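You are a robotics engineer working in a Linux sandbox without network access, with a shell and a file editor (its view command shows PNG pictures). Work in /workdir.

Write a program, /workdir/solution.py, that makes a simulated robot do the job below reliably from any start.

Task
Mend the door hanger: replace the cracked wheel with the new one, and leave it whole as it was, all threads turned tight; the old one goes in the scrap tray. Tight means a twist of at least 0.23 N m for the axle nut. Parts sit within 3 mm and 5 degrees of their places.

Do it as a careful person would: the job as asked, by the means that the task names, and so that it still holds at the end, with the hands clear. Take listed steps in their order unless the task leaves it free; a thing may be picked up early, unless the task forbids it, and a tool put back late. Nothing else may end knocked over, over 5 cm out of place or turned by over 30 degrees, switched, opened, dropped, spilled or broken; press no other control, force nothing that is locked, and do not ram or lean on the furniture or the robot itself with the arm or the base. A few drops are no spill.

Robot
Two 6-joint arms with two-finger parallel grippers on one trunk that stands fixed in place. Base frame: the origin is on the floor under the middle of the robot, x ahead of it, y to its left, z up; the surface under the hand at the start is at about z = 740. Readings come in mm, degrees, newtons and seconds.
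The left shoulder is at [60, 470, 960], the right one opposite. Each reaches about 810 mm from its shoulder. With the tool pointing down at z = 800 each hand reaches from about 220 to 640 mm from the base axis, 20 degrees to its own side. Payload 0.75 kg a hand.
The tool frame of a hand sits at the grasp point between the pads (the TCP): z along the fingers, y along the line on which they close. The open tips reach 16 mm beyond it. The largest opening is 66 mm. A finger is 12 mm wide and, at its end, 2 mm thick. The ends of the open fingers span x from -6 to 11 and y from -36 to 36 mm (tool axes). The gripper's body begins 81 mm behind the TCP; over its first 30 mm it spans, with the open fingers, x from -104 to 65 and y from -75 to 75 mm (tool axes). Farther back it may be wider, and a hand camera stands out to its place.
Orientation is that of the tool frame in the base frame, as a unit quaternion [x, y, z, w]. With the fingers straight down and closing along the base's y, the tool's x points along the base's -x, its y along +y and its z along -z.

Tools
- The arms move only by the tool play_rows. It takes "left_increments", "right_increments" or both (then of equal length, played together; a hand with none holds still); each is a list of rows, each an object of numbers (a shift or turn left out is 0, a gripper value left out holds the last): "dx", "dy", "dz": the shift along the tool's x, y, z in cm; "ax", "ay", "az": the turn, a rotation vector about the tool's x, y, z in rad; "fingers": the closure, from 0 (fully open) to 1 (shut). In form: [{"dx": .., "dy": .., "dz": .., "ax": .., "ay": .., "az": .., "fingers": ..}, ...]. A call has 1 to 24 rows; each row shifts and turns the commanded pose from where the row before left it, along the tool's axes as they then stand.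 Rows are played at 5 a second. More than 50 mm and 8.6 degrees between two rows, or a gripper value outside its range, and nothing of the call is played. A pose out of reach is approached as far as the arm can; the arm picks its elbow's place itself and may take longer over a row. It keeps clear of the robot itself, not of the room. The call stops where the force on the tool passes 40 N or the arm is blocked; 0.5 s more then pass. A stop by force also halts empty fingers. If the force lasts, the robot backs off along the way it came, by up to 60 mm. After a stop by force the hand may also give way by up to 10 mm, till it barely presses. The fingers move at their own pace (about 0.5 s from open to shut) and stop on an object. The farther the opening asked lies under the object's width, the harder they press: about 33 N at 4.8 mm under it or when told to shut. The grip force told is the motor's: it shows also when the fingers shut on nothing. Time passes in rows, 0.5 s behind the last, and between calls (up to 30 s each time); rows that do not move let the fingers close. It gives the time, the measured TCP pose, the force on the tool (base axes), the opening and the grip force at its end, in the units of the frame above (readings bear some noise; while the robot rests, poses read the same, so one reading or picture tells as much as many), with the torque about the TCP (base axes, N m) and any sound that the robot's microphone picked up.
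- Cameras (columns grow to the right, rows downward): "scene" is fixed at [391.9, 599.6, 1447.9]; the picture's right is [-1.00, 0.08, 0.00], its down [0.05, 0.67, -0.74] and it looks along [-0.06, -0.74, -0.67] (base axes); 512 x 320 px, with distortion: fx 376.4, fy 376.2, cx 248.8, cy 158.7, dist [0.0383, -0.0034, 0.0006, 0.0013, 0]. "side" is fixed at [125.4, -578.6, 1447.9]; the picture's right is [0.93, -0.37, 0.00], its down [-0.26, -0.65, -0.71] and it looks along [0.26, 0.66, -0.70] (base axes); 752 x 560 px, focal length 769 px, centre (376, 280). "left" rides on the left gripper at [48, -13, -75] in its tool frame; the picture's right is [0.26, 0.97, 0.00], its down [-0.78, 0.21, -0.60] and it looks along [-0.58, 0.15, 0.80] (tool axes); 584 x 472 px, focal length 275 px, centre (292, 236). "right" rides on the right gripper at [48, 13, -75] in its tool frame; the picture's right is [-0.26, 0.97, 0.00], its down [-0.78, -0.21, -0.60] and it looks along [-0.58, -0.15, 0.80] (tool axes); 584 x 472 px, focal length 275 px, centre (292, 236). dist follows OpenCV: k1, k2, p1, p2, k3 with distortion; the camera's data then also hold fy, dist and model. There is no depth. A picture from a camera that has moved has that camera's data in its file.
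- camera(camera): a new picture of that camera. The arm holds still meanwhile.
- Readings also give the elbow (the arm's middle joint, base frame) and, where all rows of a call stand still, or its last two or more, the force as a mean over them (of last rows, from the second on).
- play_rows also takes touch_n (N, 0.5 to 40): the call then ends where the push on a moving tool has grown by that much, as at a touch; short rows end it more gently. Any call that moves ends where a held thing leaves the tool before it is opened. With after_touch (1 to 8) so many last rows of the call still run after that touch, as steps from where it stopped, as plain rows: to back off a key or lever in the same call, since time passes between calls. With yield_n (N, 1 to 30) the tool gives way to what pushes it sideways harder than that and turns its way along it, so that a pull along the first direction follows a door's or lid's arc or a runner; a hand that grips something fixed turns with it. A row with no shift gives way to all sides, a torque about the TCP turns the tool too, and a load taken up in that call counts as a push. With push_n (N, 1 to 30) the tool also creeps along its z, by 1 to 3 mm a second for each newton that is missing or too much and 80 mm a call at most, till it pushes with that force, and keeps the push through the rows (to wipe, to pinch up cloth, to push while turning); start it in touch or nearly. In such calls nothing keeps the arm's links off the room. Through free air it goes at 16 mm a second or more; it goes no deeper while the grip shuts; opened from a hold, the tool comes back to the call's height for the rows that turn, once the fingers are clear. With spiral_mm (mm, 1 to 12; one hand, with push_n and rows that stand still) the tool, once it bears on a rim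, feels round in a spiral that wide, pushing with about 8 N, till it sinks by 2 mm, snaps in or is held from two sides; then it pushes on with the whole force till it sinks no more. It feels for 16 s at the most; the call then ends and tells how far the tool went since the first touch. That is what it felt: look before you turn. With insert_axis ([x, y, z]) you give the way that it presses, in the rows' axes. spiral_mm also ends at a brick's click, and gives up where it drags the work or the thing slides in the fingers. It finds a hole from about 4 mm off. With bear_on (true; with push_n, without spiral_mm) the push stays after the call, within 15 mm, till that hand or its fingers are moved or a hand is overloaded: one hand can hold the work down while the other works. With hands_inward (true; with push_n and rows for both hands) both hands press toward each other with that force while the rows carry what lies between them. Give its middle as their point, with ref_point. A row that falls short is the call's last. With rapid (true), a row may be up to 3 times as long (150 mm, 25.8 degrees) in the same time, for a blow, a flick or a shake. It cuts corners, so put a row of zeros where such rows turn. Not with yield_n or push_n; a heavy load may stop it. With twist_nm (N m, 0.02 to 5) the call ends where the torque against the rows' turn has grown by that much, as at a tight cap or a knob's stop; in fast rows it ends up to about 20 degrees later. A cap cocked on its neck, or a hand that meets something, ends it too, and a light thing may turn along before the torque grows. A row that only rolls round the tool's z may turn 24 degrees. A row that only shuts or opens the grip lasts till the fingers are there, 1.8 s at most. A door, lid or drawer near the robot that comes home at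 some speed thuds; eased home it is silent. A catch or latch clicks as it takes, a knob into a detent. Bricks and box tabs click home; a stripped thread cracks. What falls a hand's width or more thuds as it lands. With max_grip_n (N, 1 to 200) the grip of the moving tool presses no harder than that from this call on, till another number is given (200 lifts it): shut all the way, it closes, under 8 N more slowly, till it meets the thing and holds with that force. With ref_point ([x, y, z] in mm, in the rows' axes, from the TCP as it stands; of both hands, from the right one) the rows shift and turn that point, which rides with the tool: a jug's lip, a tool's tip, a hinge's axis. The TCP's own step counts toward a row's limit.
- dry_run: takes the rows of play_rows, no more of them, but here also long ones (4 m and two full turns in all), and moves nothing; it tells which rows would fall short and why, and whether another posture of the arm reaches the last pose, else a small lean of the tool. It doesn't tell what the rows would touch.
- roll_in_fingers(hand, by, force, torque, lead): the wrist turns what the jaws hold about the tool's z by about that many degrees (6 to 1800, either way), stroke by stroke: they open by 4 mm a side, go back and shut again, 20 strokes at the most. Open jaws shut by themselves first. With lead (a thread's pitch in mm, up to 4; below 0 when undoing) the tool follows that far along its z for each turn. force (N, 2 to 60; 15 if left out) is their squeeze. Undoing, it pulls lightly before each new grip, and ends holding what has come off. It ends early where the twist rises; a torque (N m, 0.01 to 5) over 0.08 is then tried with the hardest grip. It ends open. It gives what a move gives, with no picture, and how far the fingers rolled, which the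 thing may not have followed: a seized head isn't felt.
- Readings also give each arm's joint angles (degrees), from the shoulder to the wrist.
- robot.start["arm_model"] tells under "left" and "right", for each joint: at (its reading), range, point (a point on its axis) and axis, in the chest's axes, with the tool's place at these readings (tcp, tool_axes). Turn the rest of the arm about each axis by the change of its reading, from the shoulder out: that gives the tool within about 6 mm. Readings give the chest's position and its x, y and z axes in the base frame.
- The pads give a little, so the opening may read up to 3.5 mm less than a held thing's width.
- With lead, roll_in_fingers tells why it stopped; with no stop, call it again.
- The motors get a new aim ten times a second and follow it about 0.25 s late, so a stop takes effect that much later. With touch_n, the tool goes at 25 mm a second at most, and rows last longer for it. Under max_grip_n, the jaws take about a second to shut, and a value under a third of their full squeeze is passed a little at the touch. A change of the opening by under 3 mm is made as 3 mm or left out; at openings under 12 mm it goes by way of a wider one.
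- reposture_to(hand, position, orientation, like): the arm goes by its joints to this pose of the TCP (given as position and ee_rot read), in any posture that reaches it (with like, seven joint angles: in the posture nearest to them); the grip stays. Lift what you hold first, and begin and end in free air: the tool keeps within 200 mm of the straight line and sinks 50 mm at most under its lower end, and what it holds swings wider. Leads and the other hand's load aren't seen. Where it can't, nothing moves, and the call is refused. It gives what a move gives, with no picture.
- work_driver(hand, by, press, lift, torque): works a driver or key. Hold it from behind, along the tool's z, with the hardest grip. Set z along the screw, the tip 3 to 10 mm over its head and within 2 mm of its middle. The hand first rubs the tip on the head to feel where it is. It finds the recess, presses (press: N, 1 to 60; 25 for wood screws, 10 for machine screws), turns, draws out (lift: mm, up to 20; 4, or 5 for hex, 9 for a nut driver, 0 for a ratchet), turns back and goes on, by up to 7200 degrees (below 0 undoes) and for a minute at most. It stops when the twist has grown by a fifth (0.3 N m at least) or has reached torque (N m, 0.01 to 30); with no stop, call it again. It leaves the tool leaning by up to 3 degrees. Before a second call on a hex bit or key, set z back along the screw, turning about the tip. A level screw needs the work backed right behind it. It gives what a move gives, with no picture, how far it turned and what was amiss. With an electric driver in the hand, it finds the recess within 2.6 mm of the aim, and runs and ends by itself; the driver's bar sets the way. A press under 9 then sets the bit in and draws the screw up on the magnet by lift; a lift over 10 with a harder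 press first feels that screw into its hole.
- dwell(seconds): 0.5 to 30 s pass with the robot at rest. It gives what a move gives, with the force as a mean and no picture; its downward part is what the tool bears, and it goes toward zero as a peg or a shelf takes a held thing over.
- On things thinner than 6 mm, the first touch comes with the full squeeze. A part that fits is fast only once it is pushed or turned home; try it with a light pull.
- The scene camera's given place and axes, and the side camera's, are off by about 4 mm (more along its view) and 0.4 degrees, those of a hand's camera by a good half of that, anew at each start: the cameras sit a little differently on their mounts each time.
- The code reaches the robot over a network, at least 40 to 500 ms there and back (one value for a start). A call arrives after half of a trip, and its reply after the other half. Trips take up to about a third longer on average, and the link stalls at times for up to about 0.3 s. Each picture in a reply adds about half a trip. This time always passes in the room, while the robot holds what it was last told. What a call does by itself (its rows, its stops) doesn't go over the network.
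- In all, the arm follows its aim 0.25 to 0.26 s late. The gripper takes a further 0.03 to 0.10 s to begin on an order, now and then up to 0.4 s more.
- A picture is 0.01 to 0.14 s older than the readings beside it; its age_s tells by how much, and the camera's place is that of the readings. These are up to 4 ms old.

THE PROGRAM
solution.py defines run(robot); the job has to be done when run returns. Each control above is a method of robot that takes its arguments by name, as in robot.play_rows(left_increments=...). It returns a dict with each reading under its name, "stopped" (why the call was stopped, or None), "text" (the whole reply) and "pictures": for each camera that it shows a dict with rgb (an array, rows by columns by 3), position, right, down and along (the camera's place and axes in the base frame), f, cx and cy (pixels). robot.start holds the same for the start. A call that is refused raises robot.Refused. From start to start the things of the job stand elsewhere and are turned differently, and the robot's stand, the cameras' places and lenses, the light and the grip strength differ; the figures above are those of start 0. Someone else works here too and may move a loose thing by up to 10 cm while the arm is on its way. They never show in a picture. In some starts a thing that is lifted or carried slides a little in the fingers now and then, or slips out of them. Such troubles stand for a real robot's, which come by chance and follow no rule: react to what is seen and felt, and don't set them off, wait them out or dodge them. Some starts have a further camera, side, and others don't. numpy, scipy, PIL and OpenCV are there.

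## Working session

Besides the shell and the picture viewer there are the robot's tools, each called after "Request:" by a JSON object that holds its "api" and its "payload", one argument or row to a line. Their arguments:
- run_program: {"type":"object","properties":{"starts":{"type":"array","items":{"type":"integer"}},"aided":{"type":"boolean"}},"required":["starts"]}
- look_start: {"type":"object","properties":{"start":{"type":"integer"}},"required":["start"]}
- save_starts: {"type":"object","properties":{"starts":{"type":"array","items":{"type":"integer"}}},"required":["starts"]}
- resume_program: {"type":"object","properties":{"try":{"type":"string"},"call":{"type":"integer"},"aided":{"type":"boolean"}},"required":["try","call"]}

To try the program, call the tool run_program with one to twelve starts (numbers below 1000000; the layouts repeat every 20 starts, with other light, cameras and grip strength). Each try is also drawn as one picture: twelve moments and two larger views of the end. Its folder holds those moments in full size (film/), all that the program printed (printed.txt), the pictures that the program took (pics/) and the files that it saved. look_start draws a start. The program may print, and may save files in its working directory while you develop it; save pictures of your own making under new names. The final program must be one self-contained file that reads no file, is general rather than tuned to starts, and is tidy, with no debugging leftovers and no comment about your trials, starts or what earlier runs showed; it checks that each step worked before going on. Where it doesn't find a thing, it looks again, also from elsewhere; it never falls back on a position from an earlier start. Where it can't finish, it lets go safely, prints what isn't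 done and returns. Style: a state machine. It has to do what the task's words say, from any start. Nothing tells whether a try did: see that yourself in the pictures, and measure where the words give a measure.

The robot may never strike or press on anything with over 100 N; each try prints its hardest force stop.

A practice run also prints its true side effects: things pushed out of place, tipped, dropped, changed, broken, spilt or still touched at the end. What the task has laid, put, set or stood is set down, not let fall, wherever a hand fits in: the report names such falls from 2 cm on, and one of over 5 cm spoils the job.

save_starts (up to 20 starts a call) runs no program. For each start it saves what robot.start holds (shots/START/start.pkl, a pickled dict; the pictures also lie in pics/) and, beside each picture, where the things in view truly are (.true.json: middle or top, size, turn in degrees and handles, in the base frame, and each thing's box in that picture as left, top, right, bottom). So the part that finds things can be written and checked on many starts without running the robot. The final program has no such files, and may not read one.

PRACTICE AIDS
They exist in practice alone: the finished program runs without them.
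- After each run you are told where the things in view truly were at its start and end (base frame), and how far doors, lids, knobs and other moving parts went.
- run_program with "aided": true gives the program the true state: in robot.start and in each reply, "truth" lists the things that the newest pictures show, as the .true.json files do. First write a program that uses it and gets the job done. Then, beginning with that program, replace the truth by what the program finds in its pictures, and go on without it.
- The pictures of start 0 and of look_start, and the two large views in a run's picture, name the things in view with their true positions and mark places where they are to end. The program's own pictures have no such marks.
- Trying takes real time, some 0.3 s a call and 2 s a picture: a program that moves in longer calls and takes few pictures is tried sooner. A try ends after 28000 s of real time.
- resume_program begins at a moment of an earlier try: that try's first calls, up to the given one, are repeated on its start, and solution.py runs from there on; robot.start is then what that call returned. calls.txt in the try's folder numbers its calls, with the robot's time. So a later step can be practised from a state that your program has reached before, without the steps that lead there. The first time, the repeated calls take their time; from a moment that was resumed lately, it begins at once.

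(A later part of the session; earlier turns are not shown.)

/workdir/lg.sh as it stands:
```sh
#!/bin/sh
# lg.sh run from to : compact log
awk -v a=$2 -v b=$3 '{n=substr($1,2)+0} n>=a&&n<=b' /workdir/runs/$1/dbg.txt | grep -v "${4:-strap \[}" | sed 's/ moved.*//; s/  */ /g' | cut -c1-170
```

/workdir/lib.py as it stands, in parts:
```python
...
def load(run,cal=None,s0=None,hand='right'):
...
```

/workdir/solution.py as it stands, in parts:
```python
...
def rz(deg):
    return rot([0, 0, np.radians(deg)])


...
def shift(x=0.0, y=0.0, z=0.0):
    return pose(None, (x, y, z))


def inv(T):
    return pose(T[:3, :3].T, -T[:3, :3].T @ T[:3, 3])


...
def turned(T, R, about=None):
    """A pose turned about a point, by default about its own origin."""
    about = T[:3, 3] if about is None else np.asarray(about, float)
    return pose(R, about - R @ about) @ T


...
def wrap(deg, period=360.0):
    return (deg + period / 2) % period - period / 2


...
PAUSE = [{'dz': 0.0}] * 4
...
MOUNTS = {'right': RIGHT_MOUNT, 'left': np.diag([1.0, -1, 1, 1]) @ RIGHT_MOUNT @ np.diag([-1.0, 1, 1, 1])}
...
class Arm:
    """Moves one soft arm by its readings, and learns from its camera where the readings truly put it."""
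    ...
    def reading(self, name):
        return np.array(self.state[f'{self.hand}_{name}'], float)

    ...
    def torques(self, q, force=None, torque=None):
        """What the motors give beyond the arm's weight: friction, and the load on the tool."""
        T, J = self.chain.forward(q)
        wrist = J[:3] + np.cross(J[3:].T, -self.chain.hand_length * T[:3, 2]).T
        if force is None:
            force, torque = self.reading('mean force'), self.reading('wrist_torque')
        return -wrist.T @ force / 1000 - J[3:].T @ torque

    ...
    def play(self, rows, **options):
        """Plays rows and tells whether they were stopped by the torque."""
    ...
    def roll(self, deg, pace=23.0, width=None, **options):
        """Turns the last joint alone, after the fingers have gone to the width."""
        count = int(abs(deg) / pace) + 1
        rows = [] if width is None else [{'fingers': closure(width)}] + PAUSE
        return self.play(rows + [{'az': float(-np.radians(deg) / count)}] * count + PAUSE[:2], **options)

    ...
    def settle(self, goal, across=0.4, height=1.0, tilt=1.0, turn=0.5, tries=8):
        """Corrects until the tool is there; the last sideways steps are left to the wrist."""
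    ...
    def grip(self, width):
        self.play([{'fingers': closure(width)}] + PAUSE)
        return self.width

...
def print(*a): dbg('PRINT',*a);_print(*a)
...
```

```bash
cd /workdir; for r in 13 4 5; do echo $r; ./lg.sh 025_start$r 0 900 'strap \[\|learn' | grep -B7 -m1 Setback | cut -c1-150; done; echo 15;  ./lg.sh 025_start15 0 900 'strap \[\|learn' | grep -B22 -A3 -m1 Setback | cut -c1-150;./lg.sh 025_start15 0 900 'strap \[\|learn' | grep -B5  'STOPPED.*left the' | cut -c1-150
```

```text
13
[99] go [ -0.5 -65.24 100.25] miss [ 0.05 0.27 0.14 -0.05 0.14 0.01] F [20.84 23.69 -1.21] w 30.9
[100] roll -60.0 twist -111.61 torque 0.01 w 30.9 [ -0.72 -65.24 102.73] F [ 5.63 6.22 -2.26]
[103] settled 3 [-0.92 -0.16 -0.6 0. 0.21 0.04]
[104] grip 0 16.2 33.3
[105] roll 279.42 twist 167.6 torque 0.04 w 16.0 [ -2.2 -64.42 106.65] F [-14.86 -16.03 -9.71]
[106] roll -300.0 twist -131.79 torque 0.02 w 30.9 [ 0.04 -63.73 108.69] F [-1.25 -1.32 -3.33]
[114] settled 8 [ 1.05 0.77 2.88 0.19 -0.29 -0.13]
[114] PRINT Setback in unscrew: the fingers do not get down to the post's nut
4
[212] fly left [ -2.67 4.93 103.5 ] yaw 119.81 lean 25.0 slack 32.66 at [ -1.47 5.24 104.01]
[213] track cracked wheel pic [33] share 0.99 merit 0.58 [-0.19 0.24 53.82] tilt 0.06 yaw -0.13 ERR [-0.15 -0.76 -0.18] 0
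[213] grasp tray 3.6 ('left', array([-4.24, 4.3 , 58.32]), 135, 25) 0.2s
[214] go [ -4.24 4.3 103.95] miss [-2. -0.21 2.98 -0.54 -0.01 10.46] F [ 16.4 -19.1 -3.5] w 66.0
[215] go [-4.26 4.28 84.32] miss [ -0.75 -0.72 -13.11 -0.27 -0.43 10.27] F [ 14.7 -19.9 -0.7] w 66.0
[216] go [-4.24 4.3 58.32] miss [ -1.18 -0.1 -38.57 0.31 -0.53 10.02] F [ 9.9 -14.1 -0.6] w 66.0
[224] settled 8 [ -6.4 -3.07 -29.56 1.91 -0.59 8.83]
[224] PRINT Setback in pick: the fingers do not get down to the cracked wheel
5
[372] roll 300.0 twist 131.8 torque 0.03 w 30.9 [ -0.25 -0.01 106.2 ] F [-3.49 -3.11 0.98]
[375] settled 3 [ 0.18 0.4 1.26 0.03 0.01 -0.19]
[376] grip 0 16.0 33.4
[377] go [ -0.52 -0.54 101.67] miss [-0.17 0.02 -3.9 0.05 0.08 -0.02] F [ 1.34 1.47 10.65] w 16.0
[378] roll -300.6 twist -167.7 torque 0.06 w 16.0 [ -0.33 -0.86 104.09] F [-3.69 -4.38 6.41]
[379] roll 300.0 twist 130.48 torque 0.37 w 31.6 [-22.94 13.54 96.89] F [-15.89 -1.78 5.15]
[387] settled 8 [-3.01 -3.45 -8.15 -0.83 0.69 0.03]
[387] PRINT Setback in screw: the fingers do not get down to the axle nut
15
[394] STOPPED stopped in row 21 (right hand): the torque grew by the amount asked; the commanded pose is now the measured one
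[395] roll -300.51 twist -26.5 torque 0.08 w 18.1 [-2.45 -0.82 97.89] F [-0.54 0.19 0.81]
[396] roll -3 twist -28.4 torque 0.16 w 18.2 [-2.85 -0.76 97.79] F [16.8 13.03 5.68]
[397] roll -3 twist -32.0 torque 0.02 w 17.9 [-3.28 -0.38 97.7 ] F [13.71 11.19 7.69]
[398] roll -3 twist -34.01 torque 0.27 w 17.8 [-3.63 -0.35 97.71] F [16.17 13.37 8.15]
[399] roll -3 twist -37.99 torque 0.07 w 17.2 [-3.91 0.1 97.69] F [0.64 1.56 2.69]
[400] grip 27.3 27.1 0.0
[400] == confirm the axle nut seat right t=693
[401] go [ -2.51 0.35 121.84] miss [ 1.02 2.73 12.72 0.53 -0.64 0.33] F [-10.27 -7.76 -4.46] w 27.1
[402] go [ -2.51 0.35 121.84] miss [ 1.33 0.23 1.83 0.35 -0.28 0.11] F [ 7.04 5.36 -4.15] w 27.1
[403] fly right [ -2.51 0.35 145.53] yaw 2.06 lean 0.18 slack 0.36 at [ -3.02 1.5 143.81]
[404] track axle nut pic [49] share 1.0 merit 0.63 [-0.02 0.28 86.88] tilt 0.93 yaw -83.91 ERR [-0.02 0.28 0.88] 0
[404] == screw the axle nut seat right t=696
[405] fly right [ -0.15 -0.37 145.33] yaw -23.9 lean 1.0 slack 2.06 at [ -0.24 1.4 143.62]
[406] track axle nut pic [50] share 1.0 merit 0.78 [-0.12 0.62 87.1 ] tilt 0.91 yaw -83.54 ERR [-0.12 0.62 1.1 ] 0
[407] go [ -0.28 -0.27 114.55] miss [-0.64 0.11 -2.67 -0.23 0.41 0.45] F [-15.71 -12.03 -0.16] w 31.0
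[407] settled 0 [-0.64 0.11 -2.67 -0.23 0.41 0.45]
[408] go [ -0.28 -0.27 100.55] miss [ 0.74 1.37 0.37 0.31 -0.43 0.02] F [-12.75 -9.93 0.99] w 31.0
[409] roll 180.0 twist 116.31 torque 0.06 w 31.4 [-1.87 0.16 97.95] F [2.49 2.91 5.77]
[411] settled 2 [ 0.29 0.56 0.9 0.14 0.01 -0.29]
[412] grip 0 16.2 21.8
[413] STOPPED stopped in row 12 (right hand): the force on the tool passed its limit at 40 N (the readings are from after the stop); the commanded pos
[414] PRINT Setback in screw: stopped in row 12 (right hand): the force on the tool passed its limit at 40 N (the readings are from after the stop); t
[414] == recover the axle nut seat right t=713
[414] == screw the axle nut seat right t=713
[415] go [ 2.01 -12.87 122.25] miss [-0.08 -0.47 2.94 0.06 -0.1 -0.08] F [-8.57 -6.97 -4.6 ] w 0.0
[440] settled 1 [ 0.32 -0.91 0.78 -0.16 0.21 -0.24]
[441] go [ 1.12 -0.23 100.91] miss [ 0.56 -0.03 -3.02 -0.01 0.2 -0.03] F [-4.89 -3.88 2.72] w 31.0
[442] roll 60.0 twist 117.0 torque 0.05 w 31.0 [ 0.86 -0.07 101.55] F [-2.97 -1.91 2.58]
[442] settled 0 [ 0.26 -0.16 -0.64 -0.02 0.22 0.38]
[443] grip 0 16.2 21.8
[444] STOPPED stopped in row 7 (right hand): the held thing left the tool; the commanded pose is now the measured one
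--
[452] settled 3 [-1.18 0.05 -1.5 -0.19 0.07 -0.14]
[453] go [ 0.96 -0.19 100.96] miss [-0.54 0.71 0.77 -0.16 0.05 -0.2 ] F [10.78 8.1 2.81] w 31.0
[454] roll 60.0 twist 117.2 torque 0.02 w 31.0 [ 1.7 -0.28 103.23] F [-20.62 -16.45 -0.98]
[461] settled 7 [-0.28 -0.12 0.5 -0.14 0.34 -0.18]
[462] grip 0 16.2 21.9
[463] STOPPED stopped in row 6 (right hand): the held thing left the tool; the commanded pose is now the measured one
--
[470] settled 2 [ 0.31 -0.31 -1.77 -0.17 0.18 0.13]
[471] go [ -0.05 -0.2 100.98] miss [ 0.21 -0.47 0.74 -0.07 0.06 -0.19] F [3.9 3.4 4.66] w 31.0
[472] roll 60.0 twist 116.7 torque 0.08 w 31.0 [-3.86 2.87 98.21] F [-14.4 -9.6 2.04]
[478] settled 6 [ 0.12 0.44 0.52 0.31 0.24 -0.05]
[479] grip 0 16.2 22.2
[480] STOPPED stopped in row 6 (right hand): the held thing left the tool; the commanded pose is now the measured one
--
[552] grip 0 16.1 21.5
[553] roll -300.31 twist -167.4 torque 0.07 w 16.1 [ -1.92 -64.38 102.55] F [ 0.82 -0.09 -2.68]
[554] roll 300.0 twist 132.01 torque 0.06 w 31.1 [ -1.65 -62.9 104.52] F [ 6.46 4.39 -3.41]
[558] settled 4 [ 0.57 0.11 0.67 0.04 -0.18 0.11]
[559] grip 0 16.2 22.3
[560] STOPPED stopped in row 24 (right hand): the held thing left the tool; the commanded pose is now the measured one
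```

```bash
cd /workdir; cat > e16.py <<'E'

import pickle
def run(robot):
    class R: pass
    r=R();r.start=pickle.load(open('/workdir/runs/025_start15/log.pkl','rb'))[0][2];r.play_rows=robot.play_rows
    a=Arm(r,'right',dict(robot.start));T0=a.at
    np.set_printoptions(precision=2,suppress=True,linewidth=250)
    print(a.width,T0[:3,3])
    for dx,dz in ((0,0),(2,0),(3.5,0),(5,0),(3.5,-1.5),(3.5,2)):
        a.grip(28);g=shift(z=dz)@T0@shift(x=-dx);m=a.settle(g,height=.6);a.grip(0);out=[]
        for i in range(7):
            a.roll(-2,pace=1);a.play(PAUSE);out.append(f'{a.torque:.2f}/{a.width}')
        print(dx,dz,(inv(T0)@a.at)[:3,3],*out)
    a.grip(28)
E
cat src/[a-e]_*.py e16.py > solution.py; sed -n 410,414p runs/025_start15/calls.txt
cat > t20.py <<'E'
from lib import *
for run in sys.argv[1:]:
  L=pickle.load(open(f'runs/{run}/log.pkl','rb'))
  for h in MOUNTS:
    r=R();r.start=L[0][2];st=dict(r.start);a=Arm(r,h,st);q0=a.joints;D=[]
    for n,kw,rep in L[1:]:
        if n!='play_rows': continue
        st.update({f'{x}_mean force':rep[f'{x}_wrist_force'] for x in MOUNTS},**rep)
        rows=kw.get(h+'_increments');q=a.joints
        if rows and len(rows)<=7 and 'dx' in rows[0] and a.reading('gripper_force')<3: D.append(np.r_[np.degrees(q-q0),a.torques(q)])
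        q0=q
    D=np.array(D)
    if len(D)>25: print(run,h,len(D),*[f'J{j+1} {np.median(D[D[:,j]<-.15,6+j]):.2f}({np.std(D[D[:,j]<-.15,6+j]):.2f}) {np.median(D[D[:,j]>.15,6+j]):.2f}({np.std(D[D[:,j]>.15,6+j]):.2f})' for j in (0,1,2,4)])
E
python3 t20.py 025_start{3,4,5,13,15} 023_start{1,7} 2>/dev/null; for r in 025_start{3,4,5,13,15} 023_start{1,7}; do grep settled runs/$r/dbg.txt | awk '{print $3}' | sort -n | uniq -c | awk '{printf "%s:%s ",$2,$1}'; echo; done; cat t14.py
```

```text
410 980.1 s play_rows
411 981.9 s play_rows
412 983.9 s play_rows
413 987.7 s play_rows
414 989.3 s play_rows
025_start3 right 175 J1 -0.23(0.11) 0.22(0.09) J2 -3.28(1.07) 1.82(0.54) J3 -1.00(0.67) 0.71(0.84) J5 -0.25(0.20) 0.25(0.18)
025_start4 right 179 J1 -0.29(0.14) 0.28(0.10) J2 -3.21(0.43) 1.75(0.89) J3 -1.08(0.52) 0.63(0.82) J5 -0.33(0.17) 0.32(0.19)
025_start5 right 179 J1 -0.26(0.15) 0.24(0.11) J2 -3.16(0.28) 1.74(0.61) J3 -0.94(0.61) 0.73(0.68) J5 -0.34(0.22) 0.33(0.21)
025_start13 right 68 J1 -0.34(0.10) 0.18(0.06) J2 -3.18(1.63) 1.69(0.75) J3 -0.30(0.62) 0.20(0.98) J5 -0.23(0.30) 0.18(0.26)
025_start13 left 71 J1 -0.28(0.06) 0.15(0.13) J2 -3.27(1.04) 1.86(0.74) J3 -1.03(0.75) 1.26(0.60) J5 -0.30(0.19) 0.30(0.24)
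025_start15 right 213 J1 -0.20(0.12) 0.23(0.09) J2 -3.51(0.94) 1.86(0.42) J3 -0.90(0.64) 0.22(0.74) J5 -0.27(0.19) 0.26(0.18)
023_start1 right 129 J1 -0.25(0.09) 0.26(0.09) J2 -3.41(0.32) 1.82(0.25) J3 -1.15(0.66) 0.65(0.78) J5 -0.27(0.15) 0.25(0.20)
023_start7 right 140 J1 -0.22(0.06) 0.32(0.12) J2 -3.24(0.27) 1.71(0.24) J3 -1.57(0.32) 1.14(0.46) J5 -0.24(0.13) 0.24(0.14)
0:5 1:11 2:17 3:7 4:6 5:1 6:1 7:2 8:2 
0:8 1:18 2:10 3:6 4:5 5:4 6:1 8:2 
0:7 1:13 2:8 3:10 4:1 5:8 6:2 7:1 8:2 
0:6 1:8 2:5 3:3 4:5 7:3 8:3 
0:12 1:10 2:19 3:6 4:7 5:5 6:2 7:1 8:2 
0:12 1:12 2:11 3:7 4:2 5:3 6:1 8:1 
0:13 1:15 2:9 3:6 4:4 5:2 6:1 7:2 
from lib import *
L=pickle.load(open('runs/'+sys.argv[1]+'/log.pkl','rb'));r=R();r.start=L[0][2];st=dict(r.start);a=Arm(r,'right',st)
cmd=None
for i,(n,k,rep) in enumerate(L[1:],1):
    if n!='play_rows': continue
    q0=a.joints
    st.update({'right_mean force':rep['right_wrist_force']},**rep)
    if 'right_increments' not in k or not int(sys.argv[2])<=i<=int(sys.argv[3]): continue
    q=a.joints;t=a.torques(q)
    if cmd is None: cmd=a.chain.forward(q+a.sag(q)+GIVE*t)[0];qc=q+a.sag(q)+GIVE*t;continue
    for row in k['right_increments']: cmd=cmd@nudge(np.array([row.get(x,0) for x in ('dx','dy','dz','ax','ay','az')])*[10,10,10,1,1,1])
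    qn=a.chain.inverse(cmd,q)
    print(i,len(k['right_increments']),np.degrees(q[2]).round(),'dcmd',np.degrees(qn-qc)[:5],'dq',np.degrees(q-q0)[:5],'tau',t[:5],'tau_cmd',((qn-q-a.sag(q))/GIVE)[:5]);qc=qn
```

Request:
{"api": "resume_program", "payload": {
  "try": "025_start15",
  "call": 412,
  "aided": true
}}

```text
start 15: the program crashed; ended at 1189 s after 117 calls; force stops 0; side effects: none; picture: runs/026_start15/film.png
truly, at the start (base frame, mm): new wheel middle [472.0, -284.0, 751.0], turned 120.0 degrees; cheek plate middle [520.0, -127.0, 818.0], turned -90.0 degrees; axle nut middle [520.0, -95.0, 826.0], turned -90.0 degrees; axle nut middle [520.0, -159.0, 826.0], turned -90.0 degrees; cracked wheel middle [520.0, -95.0, 794.0], turned -90.0 degrees; scrap top [364.0, 123.0, 744.0], turned -115.0 degrees; scrap tray middle [364.0, 123.0, 754.0], turned -115.0 degrees; hanger strap middle [520.0, -43.0, 801.0], turned -90.0 degrees; combination spanner middle [316.0, -76.0, 757.0], turned -82.0 degrees; spanner rest middle [316.0, -76.0, 747.0], turned -82.0 degrees; nylon liner middle [398.0, -420.0, 748.0], turned -115.0 degrees; bolt guide middle [530.0, -410.0, 751.0], turned -84.0 degrees; thumb nut middle [317.0, 292.0, 749.0], turned 0.0 degrees; star knob middle [390.0, 299.0, 754.0], turned 0.0 degrees; brass liner middle [470.0, 309.0, 762.0], turned 0.0 degrees; nylon liner middle [410.0, -495.0, 748.0], turned -75.0 degrees
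truly, at the end (base frame, mm): new wheel middle [520.0, -95.0, 794.0], turned 99.0 degrees; cheek plate middle [520.0, -127.0, 818.0], turned -91.0 degrees; axle nut middle [520.0, -95.0, 826.0], turned 175.0 degrees; axle nut middle [438.0, -178.0, 744.0], turned -30.0 degrees; cracked wheel middle [366.0, 128.0, 755.0], turned -91.0 degrees; scrap top [365.0, 126.0, 744.0], turned -114.0 degrees; hanger strap middle [520.0, -42.0, 801.0], turned -90.0 degrees; combination spanner middle [316.0, -76.0, 757.0], turned -82.0 degrees; spanner rest middle [316.0, -76.0, 747.0], turned -82.0 degrees; leaflet middle [795.0, -117.0, 873.0], turned -92.0 degrees; scrap tray middle [365.0, 126.0, 754.0], turned -114.0 degrees; star knob middle [390.0, 379.0, 754.0], turned 0.0 degrees; thick washer middle [320.0, 355.0, 744.0], turned 0.0 degrees; thick washer middle [320.0, 415.0, 744.0], turned 0.0 degrees; thumb nut middle [317.0, 292.0, 749.0], turned 0.0 degrees; star knob middle [390.0, 299.0, 754.0], turned 0.0 degrees
16.2 [520.24 -98.65 101.88]
0 0 [ 1.55 -0.18  1.4 ] 0.20/16.3 0.23/16.6 0.25/16.6 0.23/16.8 0.30/17.0 0.27/17.2 0.09/17.3
2 0 [-1.51  0.25 -1.21] 0.15/16.2 0.25/16.3 0.26/16.6 0.31/16.8 0.25/16.8 0.20/17.2 0.24/17.3
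3.5 0 [-4.35  0.14 -2.45] 0.01/16.4 0.16/16.4 0.22/16.6 0.28/16.7 0.25/16.9 0.20/17.2 0.21/17.3
5 0 [-9.47 -0.72 -5.86] 0.08/16.2 0.11/16.2 0.17/16.3 0.20/16.6 0.27/16.7 0.26/16.9 0.19/17.0
3.5 -1.5 [-3.68 -0.87  1.69] 0.08/16.4 0.17/16.3 0.13/16.3 0.09/16.3 0.15/16.4 0.16/16.4 0.14/16.4
Traceback (most recent call last):
  File "solution.py", line 1091, in run
    a.roll(-2,pace=1);a.play(PAUSE);out.append(f'{a.torque:.2f}/{a.width}')
    ~~~~~~^^^^^^^^^^^
  File "solution.py", line 890, in roll
    return self.play(rows + [{'az': float(-np.radians(deg) / count)}] * count + PAUSE[:2], **options)
           ~~~~~~~~~^^^^^^^^^^^^^^^^^^^^^^^^^^^^^^^^^^^^^^^^^^^^^^^^^^^^^^^^^^^^^^^^^^^^^^^^^^^^^^^^^
  File "solution.py", line 862, in play
    raise Setback(stopped)
<run_path>.Setback: stopped in row 5 (right hand): the held thing left the tool; the commanded pose is now the measured one
```

```bash
cd /workdir; python3 - <<'E'
from lib import *
seen={}
for f in sorted(glob.glob('runs/*/log.pkl')):
    L=pickle.load(open(f,'rb'))
    for h in MOUNTS:
        g=[r[h+'_gripper_force'] for n,k,r in L if h+'_gripper_force' in r]
        if g and max(g)>10: seen[(f.split('start')[1].split('/')[0],h[0])]=max(g)
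print(seen)
for run in ['025_start15','025_start3','025_start4','025_start5','023_start1']:
    L=pickle.load(open(f'runs/{run}/log.pkl','rb'));r=R();r.start=L[0][2];st=dict(r.start);a=Arm(r,'right',st);print(run)
    def nut(rep):
        t=min((t for t in rep['truth'] if t['name']=='axle nut'),key=lambda t:np.linalg.norm(np.array(t['centre'])-st['right_position']),default=None);return t
    for i,(n,k,rep) in enumerate(L):
        if n!='play_rows': continue
        st.update({f'{x}_mean force':rep[f'{x}_wrist_force'] for x in MOUNTS},**rep)
        near=any('torque grew' in str(L[j][2].get('stopped')) for j in range(max(i-5,1),min(i+2,len(L))))
        if near and a.width<20:
            t=nut(rep);print('  ',i,'STOP' if rep['stopped'] else '',round(a.twist,1),round(a.torque,2),a.width,{k:v for k,v in t.items() if k in('yaw','turn','turned')},end=';')
    print()
print(t)
E
```

```text
{('0', 'r'): 23.4, ('3', 'r'): 33.9, ('7', 'r'): 33.8, ('1', 'r'): 29.5, ('1', 'l'): 29.7, ('7', 'l'): 32.9, ('13', 'r'): 33.5, ('13', 'l'): 33.7, ('15', 'r'): 22.9, ('15', 'l'): 22.7, ('3', 'l'): 33.0, ('4', 'r'): 33.8, ('4', 'l'): 33.4, ('5', 'r'): 33.8, ('5', 'l'): 33.4}
025_start15
   393  132.5 0.02 16.2 {'yaw': -37.0};   394 STOP -26.8 0.15 18.1 {'yaw': -173.0};   395  -26.5 0.08 18.1 {'yaw': -173.0};   396  -28.4 0.16 18.2 {'yaw': -173.0};   397  -32.0 0.02 17.9 {'yaw': -173.0};   398  -34.0 0.27 17.8 {'yaw': -173.0};   399  -38.0 0.07 17.2 {'yaw': -173.0};   425  117.3 0.04 16.2 {'yaw': -173.0};   426 STOP 59.0 0.0 0.0 {'yaw': -172.0};   427  59.1 0.03 0.0 {'yaw': -172.0};   428  56.3 0.03 0.0 {'yaw': -172.0};   429  53.1 0.02 0.0 {'yaw': -172.0};   430  50.4 0.06 0.0 {'yaw': -172.0};   431  47.2 0.02 0.0 {'yaw': -172.0};   490  116.3 0.03 16.2 {'yaw': -173.0};   491 STOP 111.4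 0.03 16.6 {'yaw': -174.0};   492  111.6 0.06 16.6 {'yaw': -174.0};   493  109.2 0.27 16.8 {'yaw': -174.0};   494  106.4 0.25 17.2 {'yaw': -174.0};   495  103.4 0.23 17.3 {'yaw': -174.0};   496  100.6 0.22 17.5 {'yaw': -174.0};   571  135.5 0.04 16.2 {'yaw': 141.0};   572 STOP 129.0 0.05 16.6 {'yaw': 139.0};   573  129.4 0.04 16.6 {'yaw': 139.0};   574  127.3 0.26 16.6 {'yaw': 139.0};   575  124.5 0.19 16.7 {'yaw': 138.0};   576  121.3 0.18 16.9 {'yaw': 138.0};   577  118.3 0.23 17.2 {'yaw': 137.0};
025_start3
   388  132.4 0.02 16.0 {'yaw': -31.0};   389 STOP -2.3 0.04 16.1 {'yaw': -160.0};   390  -2.1 0.03 16.2 {'yaw': -160.0};   391  -4.2 0.3 16.2 {'yaw': -161.0};   392  -7.1 0.25 16.4 {'yaw': -161.0};   393  -10.0 0.25 16.7 {'yaw': -162.0};   394  -13.1 0.28 16.7 {'yaw': -163.0};   409  120.9 0.04 16.0 {'yaw': -163.0};   410 STOP 116.0 0.06 16.1 {'yaw': -164.0};   411  116.3 0.02 16.1 {'yaw': -164.0};   412  114.3 0.26 16.1 {'yaw': -165.0};   413  111.5 0.22 16.2 {'yaw': -165.0};   414  108.5 0.29 16.4 {'yaw': -165.0};   415  105.5 0.22 16.5 {'yaw': -166.0};   492  132.4 0.02 16.0 {'yaw': 144.0};   493 STOP 0.8 0.01 16.2 {'yaw': 15.0};   494  1.1 0.05 16.2 {'yaw': 15.0};   495  -0.5 0.32 16.2 {'yaw': 15.0};   496  -3.7 0.32 16.2 {'yaw': 14.0};   497  -6.2 0.38 16.7 {'yaw': 14.0};
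025_start4
   432  133.6 0.01 15.9 {'yaw': -31.0};   433 STOP 0.7 0.12 16.2 {'yaw': -163.0};   434  1.0 0.06 15.9 {'yaw': -163.0};   435  -0.1 0.32 16.2 {'yaw': -163.0};   436  -3.1 0.37 16.2 {'yaw': -164.0};   437  -5.9 0.44 16.5 {'yaw': -166.0};   507  132.8 0.01 15.9 {'yaw': -96.0};   508 STOP 0.4 0.08 16.2 {'yaw': 137.0};   509  0.7 0.0 16.2 {'yaw': 137.0};   510  -0.9 0.3 16.2 {'yaw': 137.0};   511  -3.8 0.29 16.5 {'yaw': 136.0};   512  -6.8 0.26 16.5 {'yaw': 136.0};   513  -10.1 0.28 16.5 {'yaw': 135.0};   525  125.5 0.02 15.9 {'yaw': 135.0};   526 STOP 122.2 0.07 16.2 {'yaw': 134.0};   527  122.5 0.01 16.2 {'yaw': 134.0};   528  121.2 0.32 16.2 {'yaw': 134.0};   529  118.5 0.37 16.2 {'yaw': 133.0};
025_start5
   427  132.9 0.04 16.0 {'yaw': 30.0};   428 STOP -3.3 0.09 16.3 {'yaw': -104.0};   429  -3.0 0.06 16.0 {'yaw': -104.0};   430  -4.5 0.3 16.3 {'yaw': -104.0};   431  -7.2 0.34 16.3 {'yaw': -105.0};   432  -10.2 0.4 16.3 {'yaw': -106.0};   497  132.5 0.0 16.0 {'yaw': -35.0};   498 STOP 1.3 0.22 16.0 {'yaw': -166.0};   499  1.6 0.16 16.0 {'yaw': -166.0};   500  0.6 0.28 16.0 {'yaw': -166.0};   501  -2.1 0.44 16.3 {'yaw': -166.0};
023_start1
   351  132.8 0.04 16.2 {'yaw': 30.0};   352 STOP -9.4 0.04 16.7 {'yaw': -104.0};   353  -9.1 0.06 16.7 {'yaw': -104.0};   354  -11.0 0.34 16.7 {'yaw': -105.0};   422  131.1 0.02 16.2 {'yaw': -96.0};   423 STOP -3.9 0.03 16.5 {'yaw': 135.0};   424  -3.6 0.06 16.5 {'yaw': 135.0};   425  -5.1 0.4 16.5 {'yaw': 135.0};
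{'name': 'axle nut', 'centre': [469.0, -108.0, 826.0], 'size': [17.0, 20.0, 8.0], 'yaw': 135.0, 'tilt': 0, 'foot_top_z': [822.0, 830.0]}
```

```bash
cd /workdir; cat > e16.py <<'E'

import pickle
def run(robot):
    class R: pass
    r=R();r.start=pickle.load(open('/workdir/runs/025_start5/log.pkl','rb'))[0][2];r.play_rows=robot.play_rows
    a=Arm(r,'right',dict(robot.start));T0=a.at
    np.set_printoptions(precision=2,suppress=True,linewidth=250)
    def yaw(): return min((t for t in a.state['truth'] if t['name']=='axle nut'),key=lambda t:np.linalg.norm(np.array(t['centre'])-a.state['right_position']))['yaw']
    def steps(d,n):
        out=[]
        for i in range(n):
            a.play([{'az':float(-np.radians(d))}]);out.append(f'{a.twist:.0f}:{yaw():.0f}:{a.torques(a.joints)[5]:.2f}/{a.width}')
            if a.width>17.3: break
        print(d,*out)
    y0=yaw();t0=a.twist
    def regrip():
        a.grip(28);a.settle(turned(T0,rz(wrap(yaw()-y0))));a.grip(0)
    a.roll(-100)
    steps(-2,24)
    for k in range(3): regrip();steps(-2,8)
    for k in range(3): regrip();steps(2,12)
    a.grip(28)
E
cat src/[a-e]_*.py e16.py > solution.py
```

```text
(no output)
```

Request:
{"api": "resume_program", "payload": {
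  "try": "025_start5",
  "call": 427,
  "aided": true
}}

```text
start 5: the program ran to its end; ended at 1091 s after 129 calls; force stops 0; side effects: none; picture: runs/027_start5/film.png
truly, at the start (base frame, mm): new wheel middle [560.0, -69.0, 751.0], turned -178.0 degrees; cheek plate middle [470.0, -77.0, 818.0], turned -90.0 degrees; axle nut middle [470.0, -45.0, 826.0], turned -90.0 degrees; axle nut middle [470.0, -109.0, 826.0], turned -90.0 degrees; cracked wheel middle [470.0, -45.0, 794.0], turned -90.0 degrees; scrap top [356.0, 138.0, 744.0], turned -114.0 degrees; combination spanner middle [314.0, -70.0, 757.0], turned -90.0 degrees; spanner rest middle [314.0, -70.0, 747.0], turned -90.0 degrees; scrap tray middle [356.0, 138.0, 754.0], turned -114.0 degrees; hanger strap middle [470.0, 7.0, 801.0], turned -90.0 degrees; star knob middle [340.0, 349.0, 754.0], turned 0.0 degrees; thumb nut middle [267.0, 342.0, 749.0], turned 0.0 degrees; brass liner middle [420.0, 359.0, 762.0], turned 0.0 degrees; nylon liner middle [348.0, -370.0, 748.0], turned -115.0 degrees; drill bushing middle [480.0, 359.0, 763.0], turned 0.0 degrees; bolt guide middle [480.0, -360.0, 751.0], turned -84.0 degrees
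truly, at the end (base frame, mm): new wheel middle [470.0, -46.0, 794.0], turned 175.0 degrees; cheek plate middle [470.0, -78.0, 818.0], turned -89.0 degrees; axle nut middle [470.0, -45.0, 826.0], turned -65.0 degrees; axle nut middle [386.0, -132.0, 744.0], turned -30.0 degrees; cracked wheel middle [357.0, 135.0, 755.0], turned -85.0 degrees; scrap top [356.0, 138.0, 744.0], turned -114.0 degrees; hanger strap middle [470.0, 7.0, 801.0], turned -90.0 degrees; combination spanner middle [314.0, -70.0, 757.0], turned -90.0 degrees; spanner rest middle [314.0, -70.0, 747.0], turned -90.0 degrees; scrap tray middle [356.0, 138.0, 754.0], turned -114.0 degrees; leaflet middle [713.0, 75.0, 873.0], turned -92.0 degrees; star knob middle [340.0, 349.0, 754.0], turned 0.0 degrees; star knob middle [340.0, 429.0, 754.0], turned 0.0 degrees; thumb nut middle [267.0, 342.0, 749.0], turned 0.0 degrees; thick washer middle [270.0, 405.0, 744.0], turned 0.0 degrees; brass liner middle [420.0, 359.0, 762.0], turned 0.0 degrees
-2 31:-72:0.09/16.0 29:-74:0.02/16.0 27:-76:0.05/16.0 25:-78:0.01/16.0 23:-80:0.06/16.0 21:-82:0.06/16.0 20:-83:0.08/16.0 17:-86:0.09/16.0 16:-87:0.07/16.0 13:-90:0.13/16.0 12:-91:0.14/16.0 10:-93:0.15/16.0 8:-95:0.18/16.0 6:-97:0.20/16.0 4:-98:0.25/16.0 2:-100:0.26/16.0 0:-101:0.28/16.0 -2:-102:0.35/16.3 -4:-103:0.35/16.3 -6:-104:0.45/16.3 -8:-104:0.40/16.3 -10:-105:0.32/16.7 -11:-105:0.43/16.7 -13:-105:0.41/16.7
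-2 -3:-105:0.33/16.0 -5:-106:0.39/16.0 -6:-106:0.53/16.3 -8:-107:0.57/16.7 -10:-108:0.58/16.7 -12:-108:0.57/16.7 -15:-108:0.51/17.0 -17:-109:0.43/17.0
-2 -7:-109:0.42/16.0 -8:-110:0.47/16.3 -10:-110:0.54/16.3 -12:-110:0.54/16.7 -14:-110:0.48/16.7 -16:-111:0.49/17.0 -18:-111:0.51/17.0 -20:-111:0.46/17.3
-2 -9:-111:0.28/16.0 -10:-112:0.53/16.3 -12:-112:0.59/16.3 -14:-112:0.54/16.7 -16:-112:0.53/16.7 -18:-113:0.59/16.7 -20:-113:0.52/17.0 -22:-113:0.50/17.3
2 -10:-113:-0.28/16.0 -8:-112:-0.44/16.0 -7:-112:-0.51/16.3 -5:-111:-0.53/16.7 -2:-111:-0.47/16.7 -1:-110:-0.51/16.7 1:-110:-0.49/17.0 4:-109:-0.45/17.0 5:-109:-0.49/17.3 8:-109:-0.44/17.3 10:-108:-0.38/17.7
2 -5:-108:-0.24/16.0 -3:-108:-0.33/16.0 -1:-108:-0.46/16.3 1:-107:-0.48/16.3 3:-105:-0.42/16.3 5:-103:-0.38/16.3 7:-101:-0.32/16.3 9:-99:-0.29/16.3 11:-96:-0.23/16.3 13:-94:-0.21/16.3 16:-92:-0.15/16.3 18:-90:-0.11/16.3
2 15:-88:-0.07/16.0 17:-86:-0.08/16.0 19:-84:-0.08/16.0 21:-82:-0.07/16.0 23:-80:-0.07/16.0 25:-78:-0.06/16.0 27:-75:-0.07/16.0 29:-74:-0.04/16.0 32:-71:-0.05/16.0 33:-70:-0.06/16.0 36:-67:-0.07/16.0 37:-66:-0.06/16.0
```

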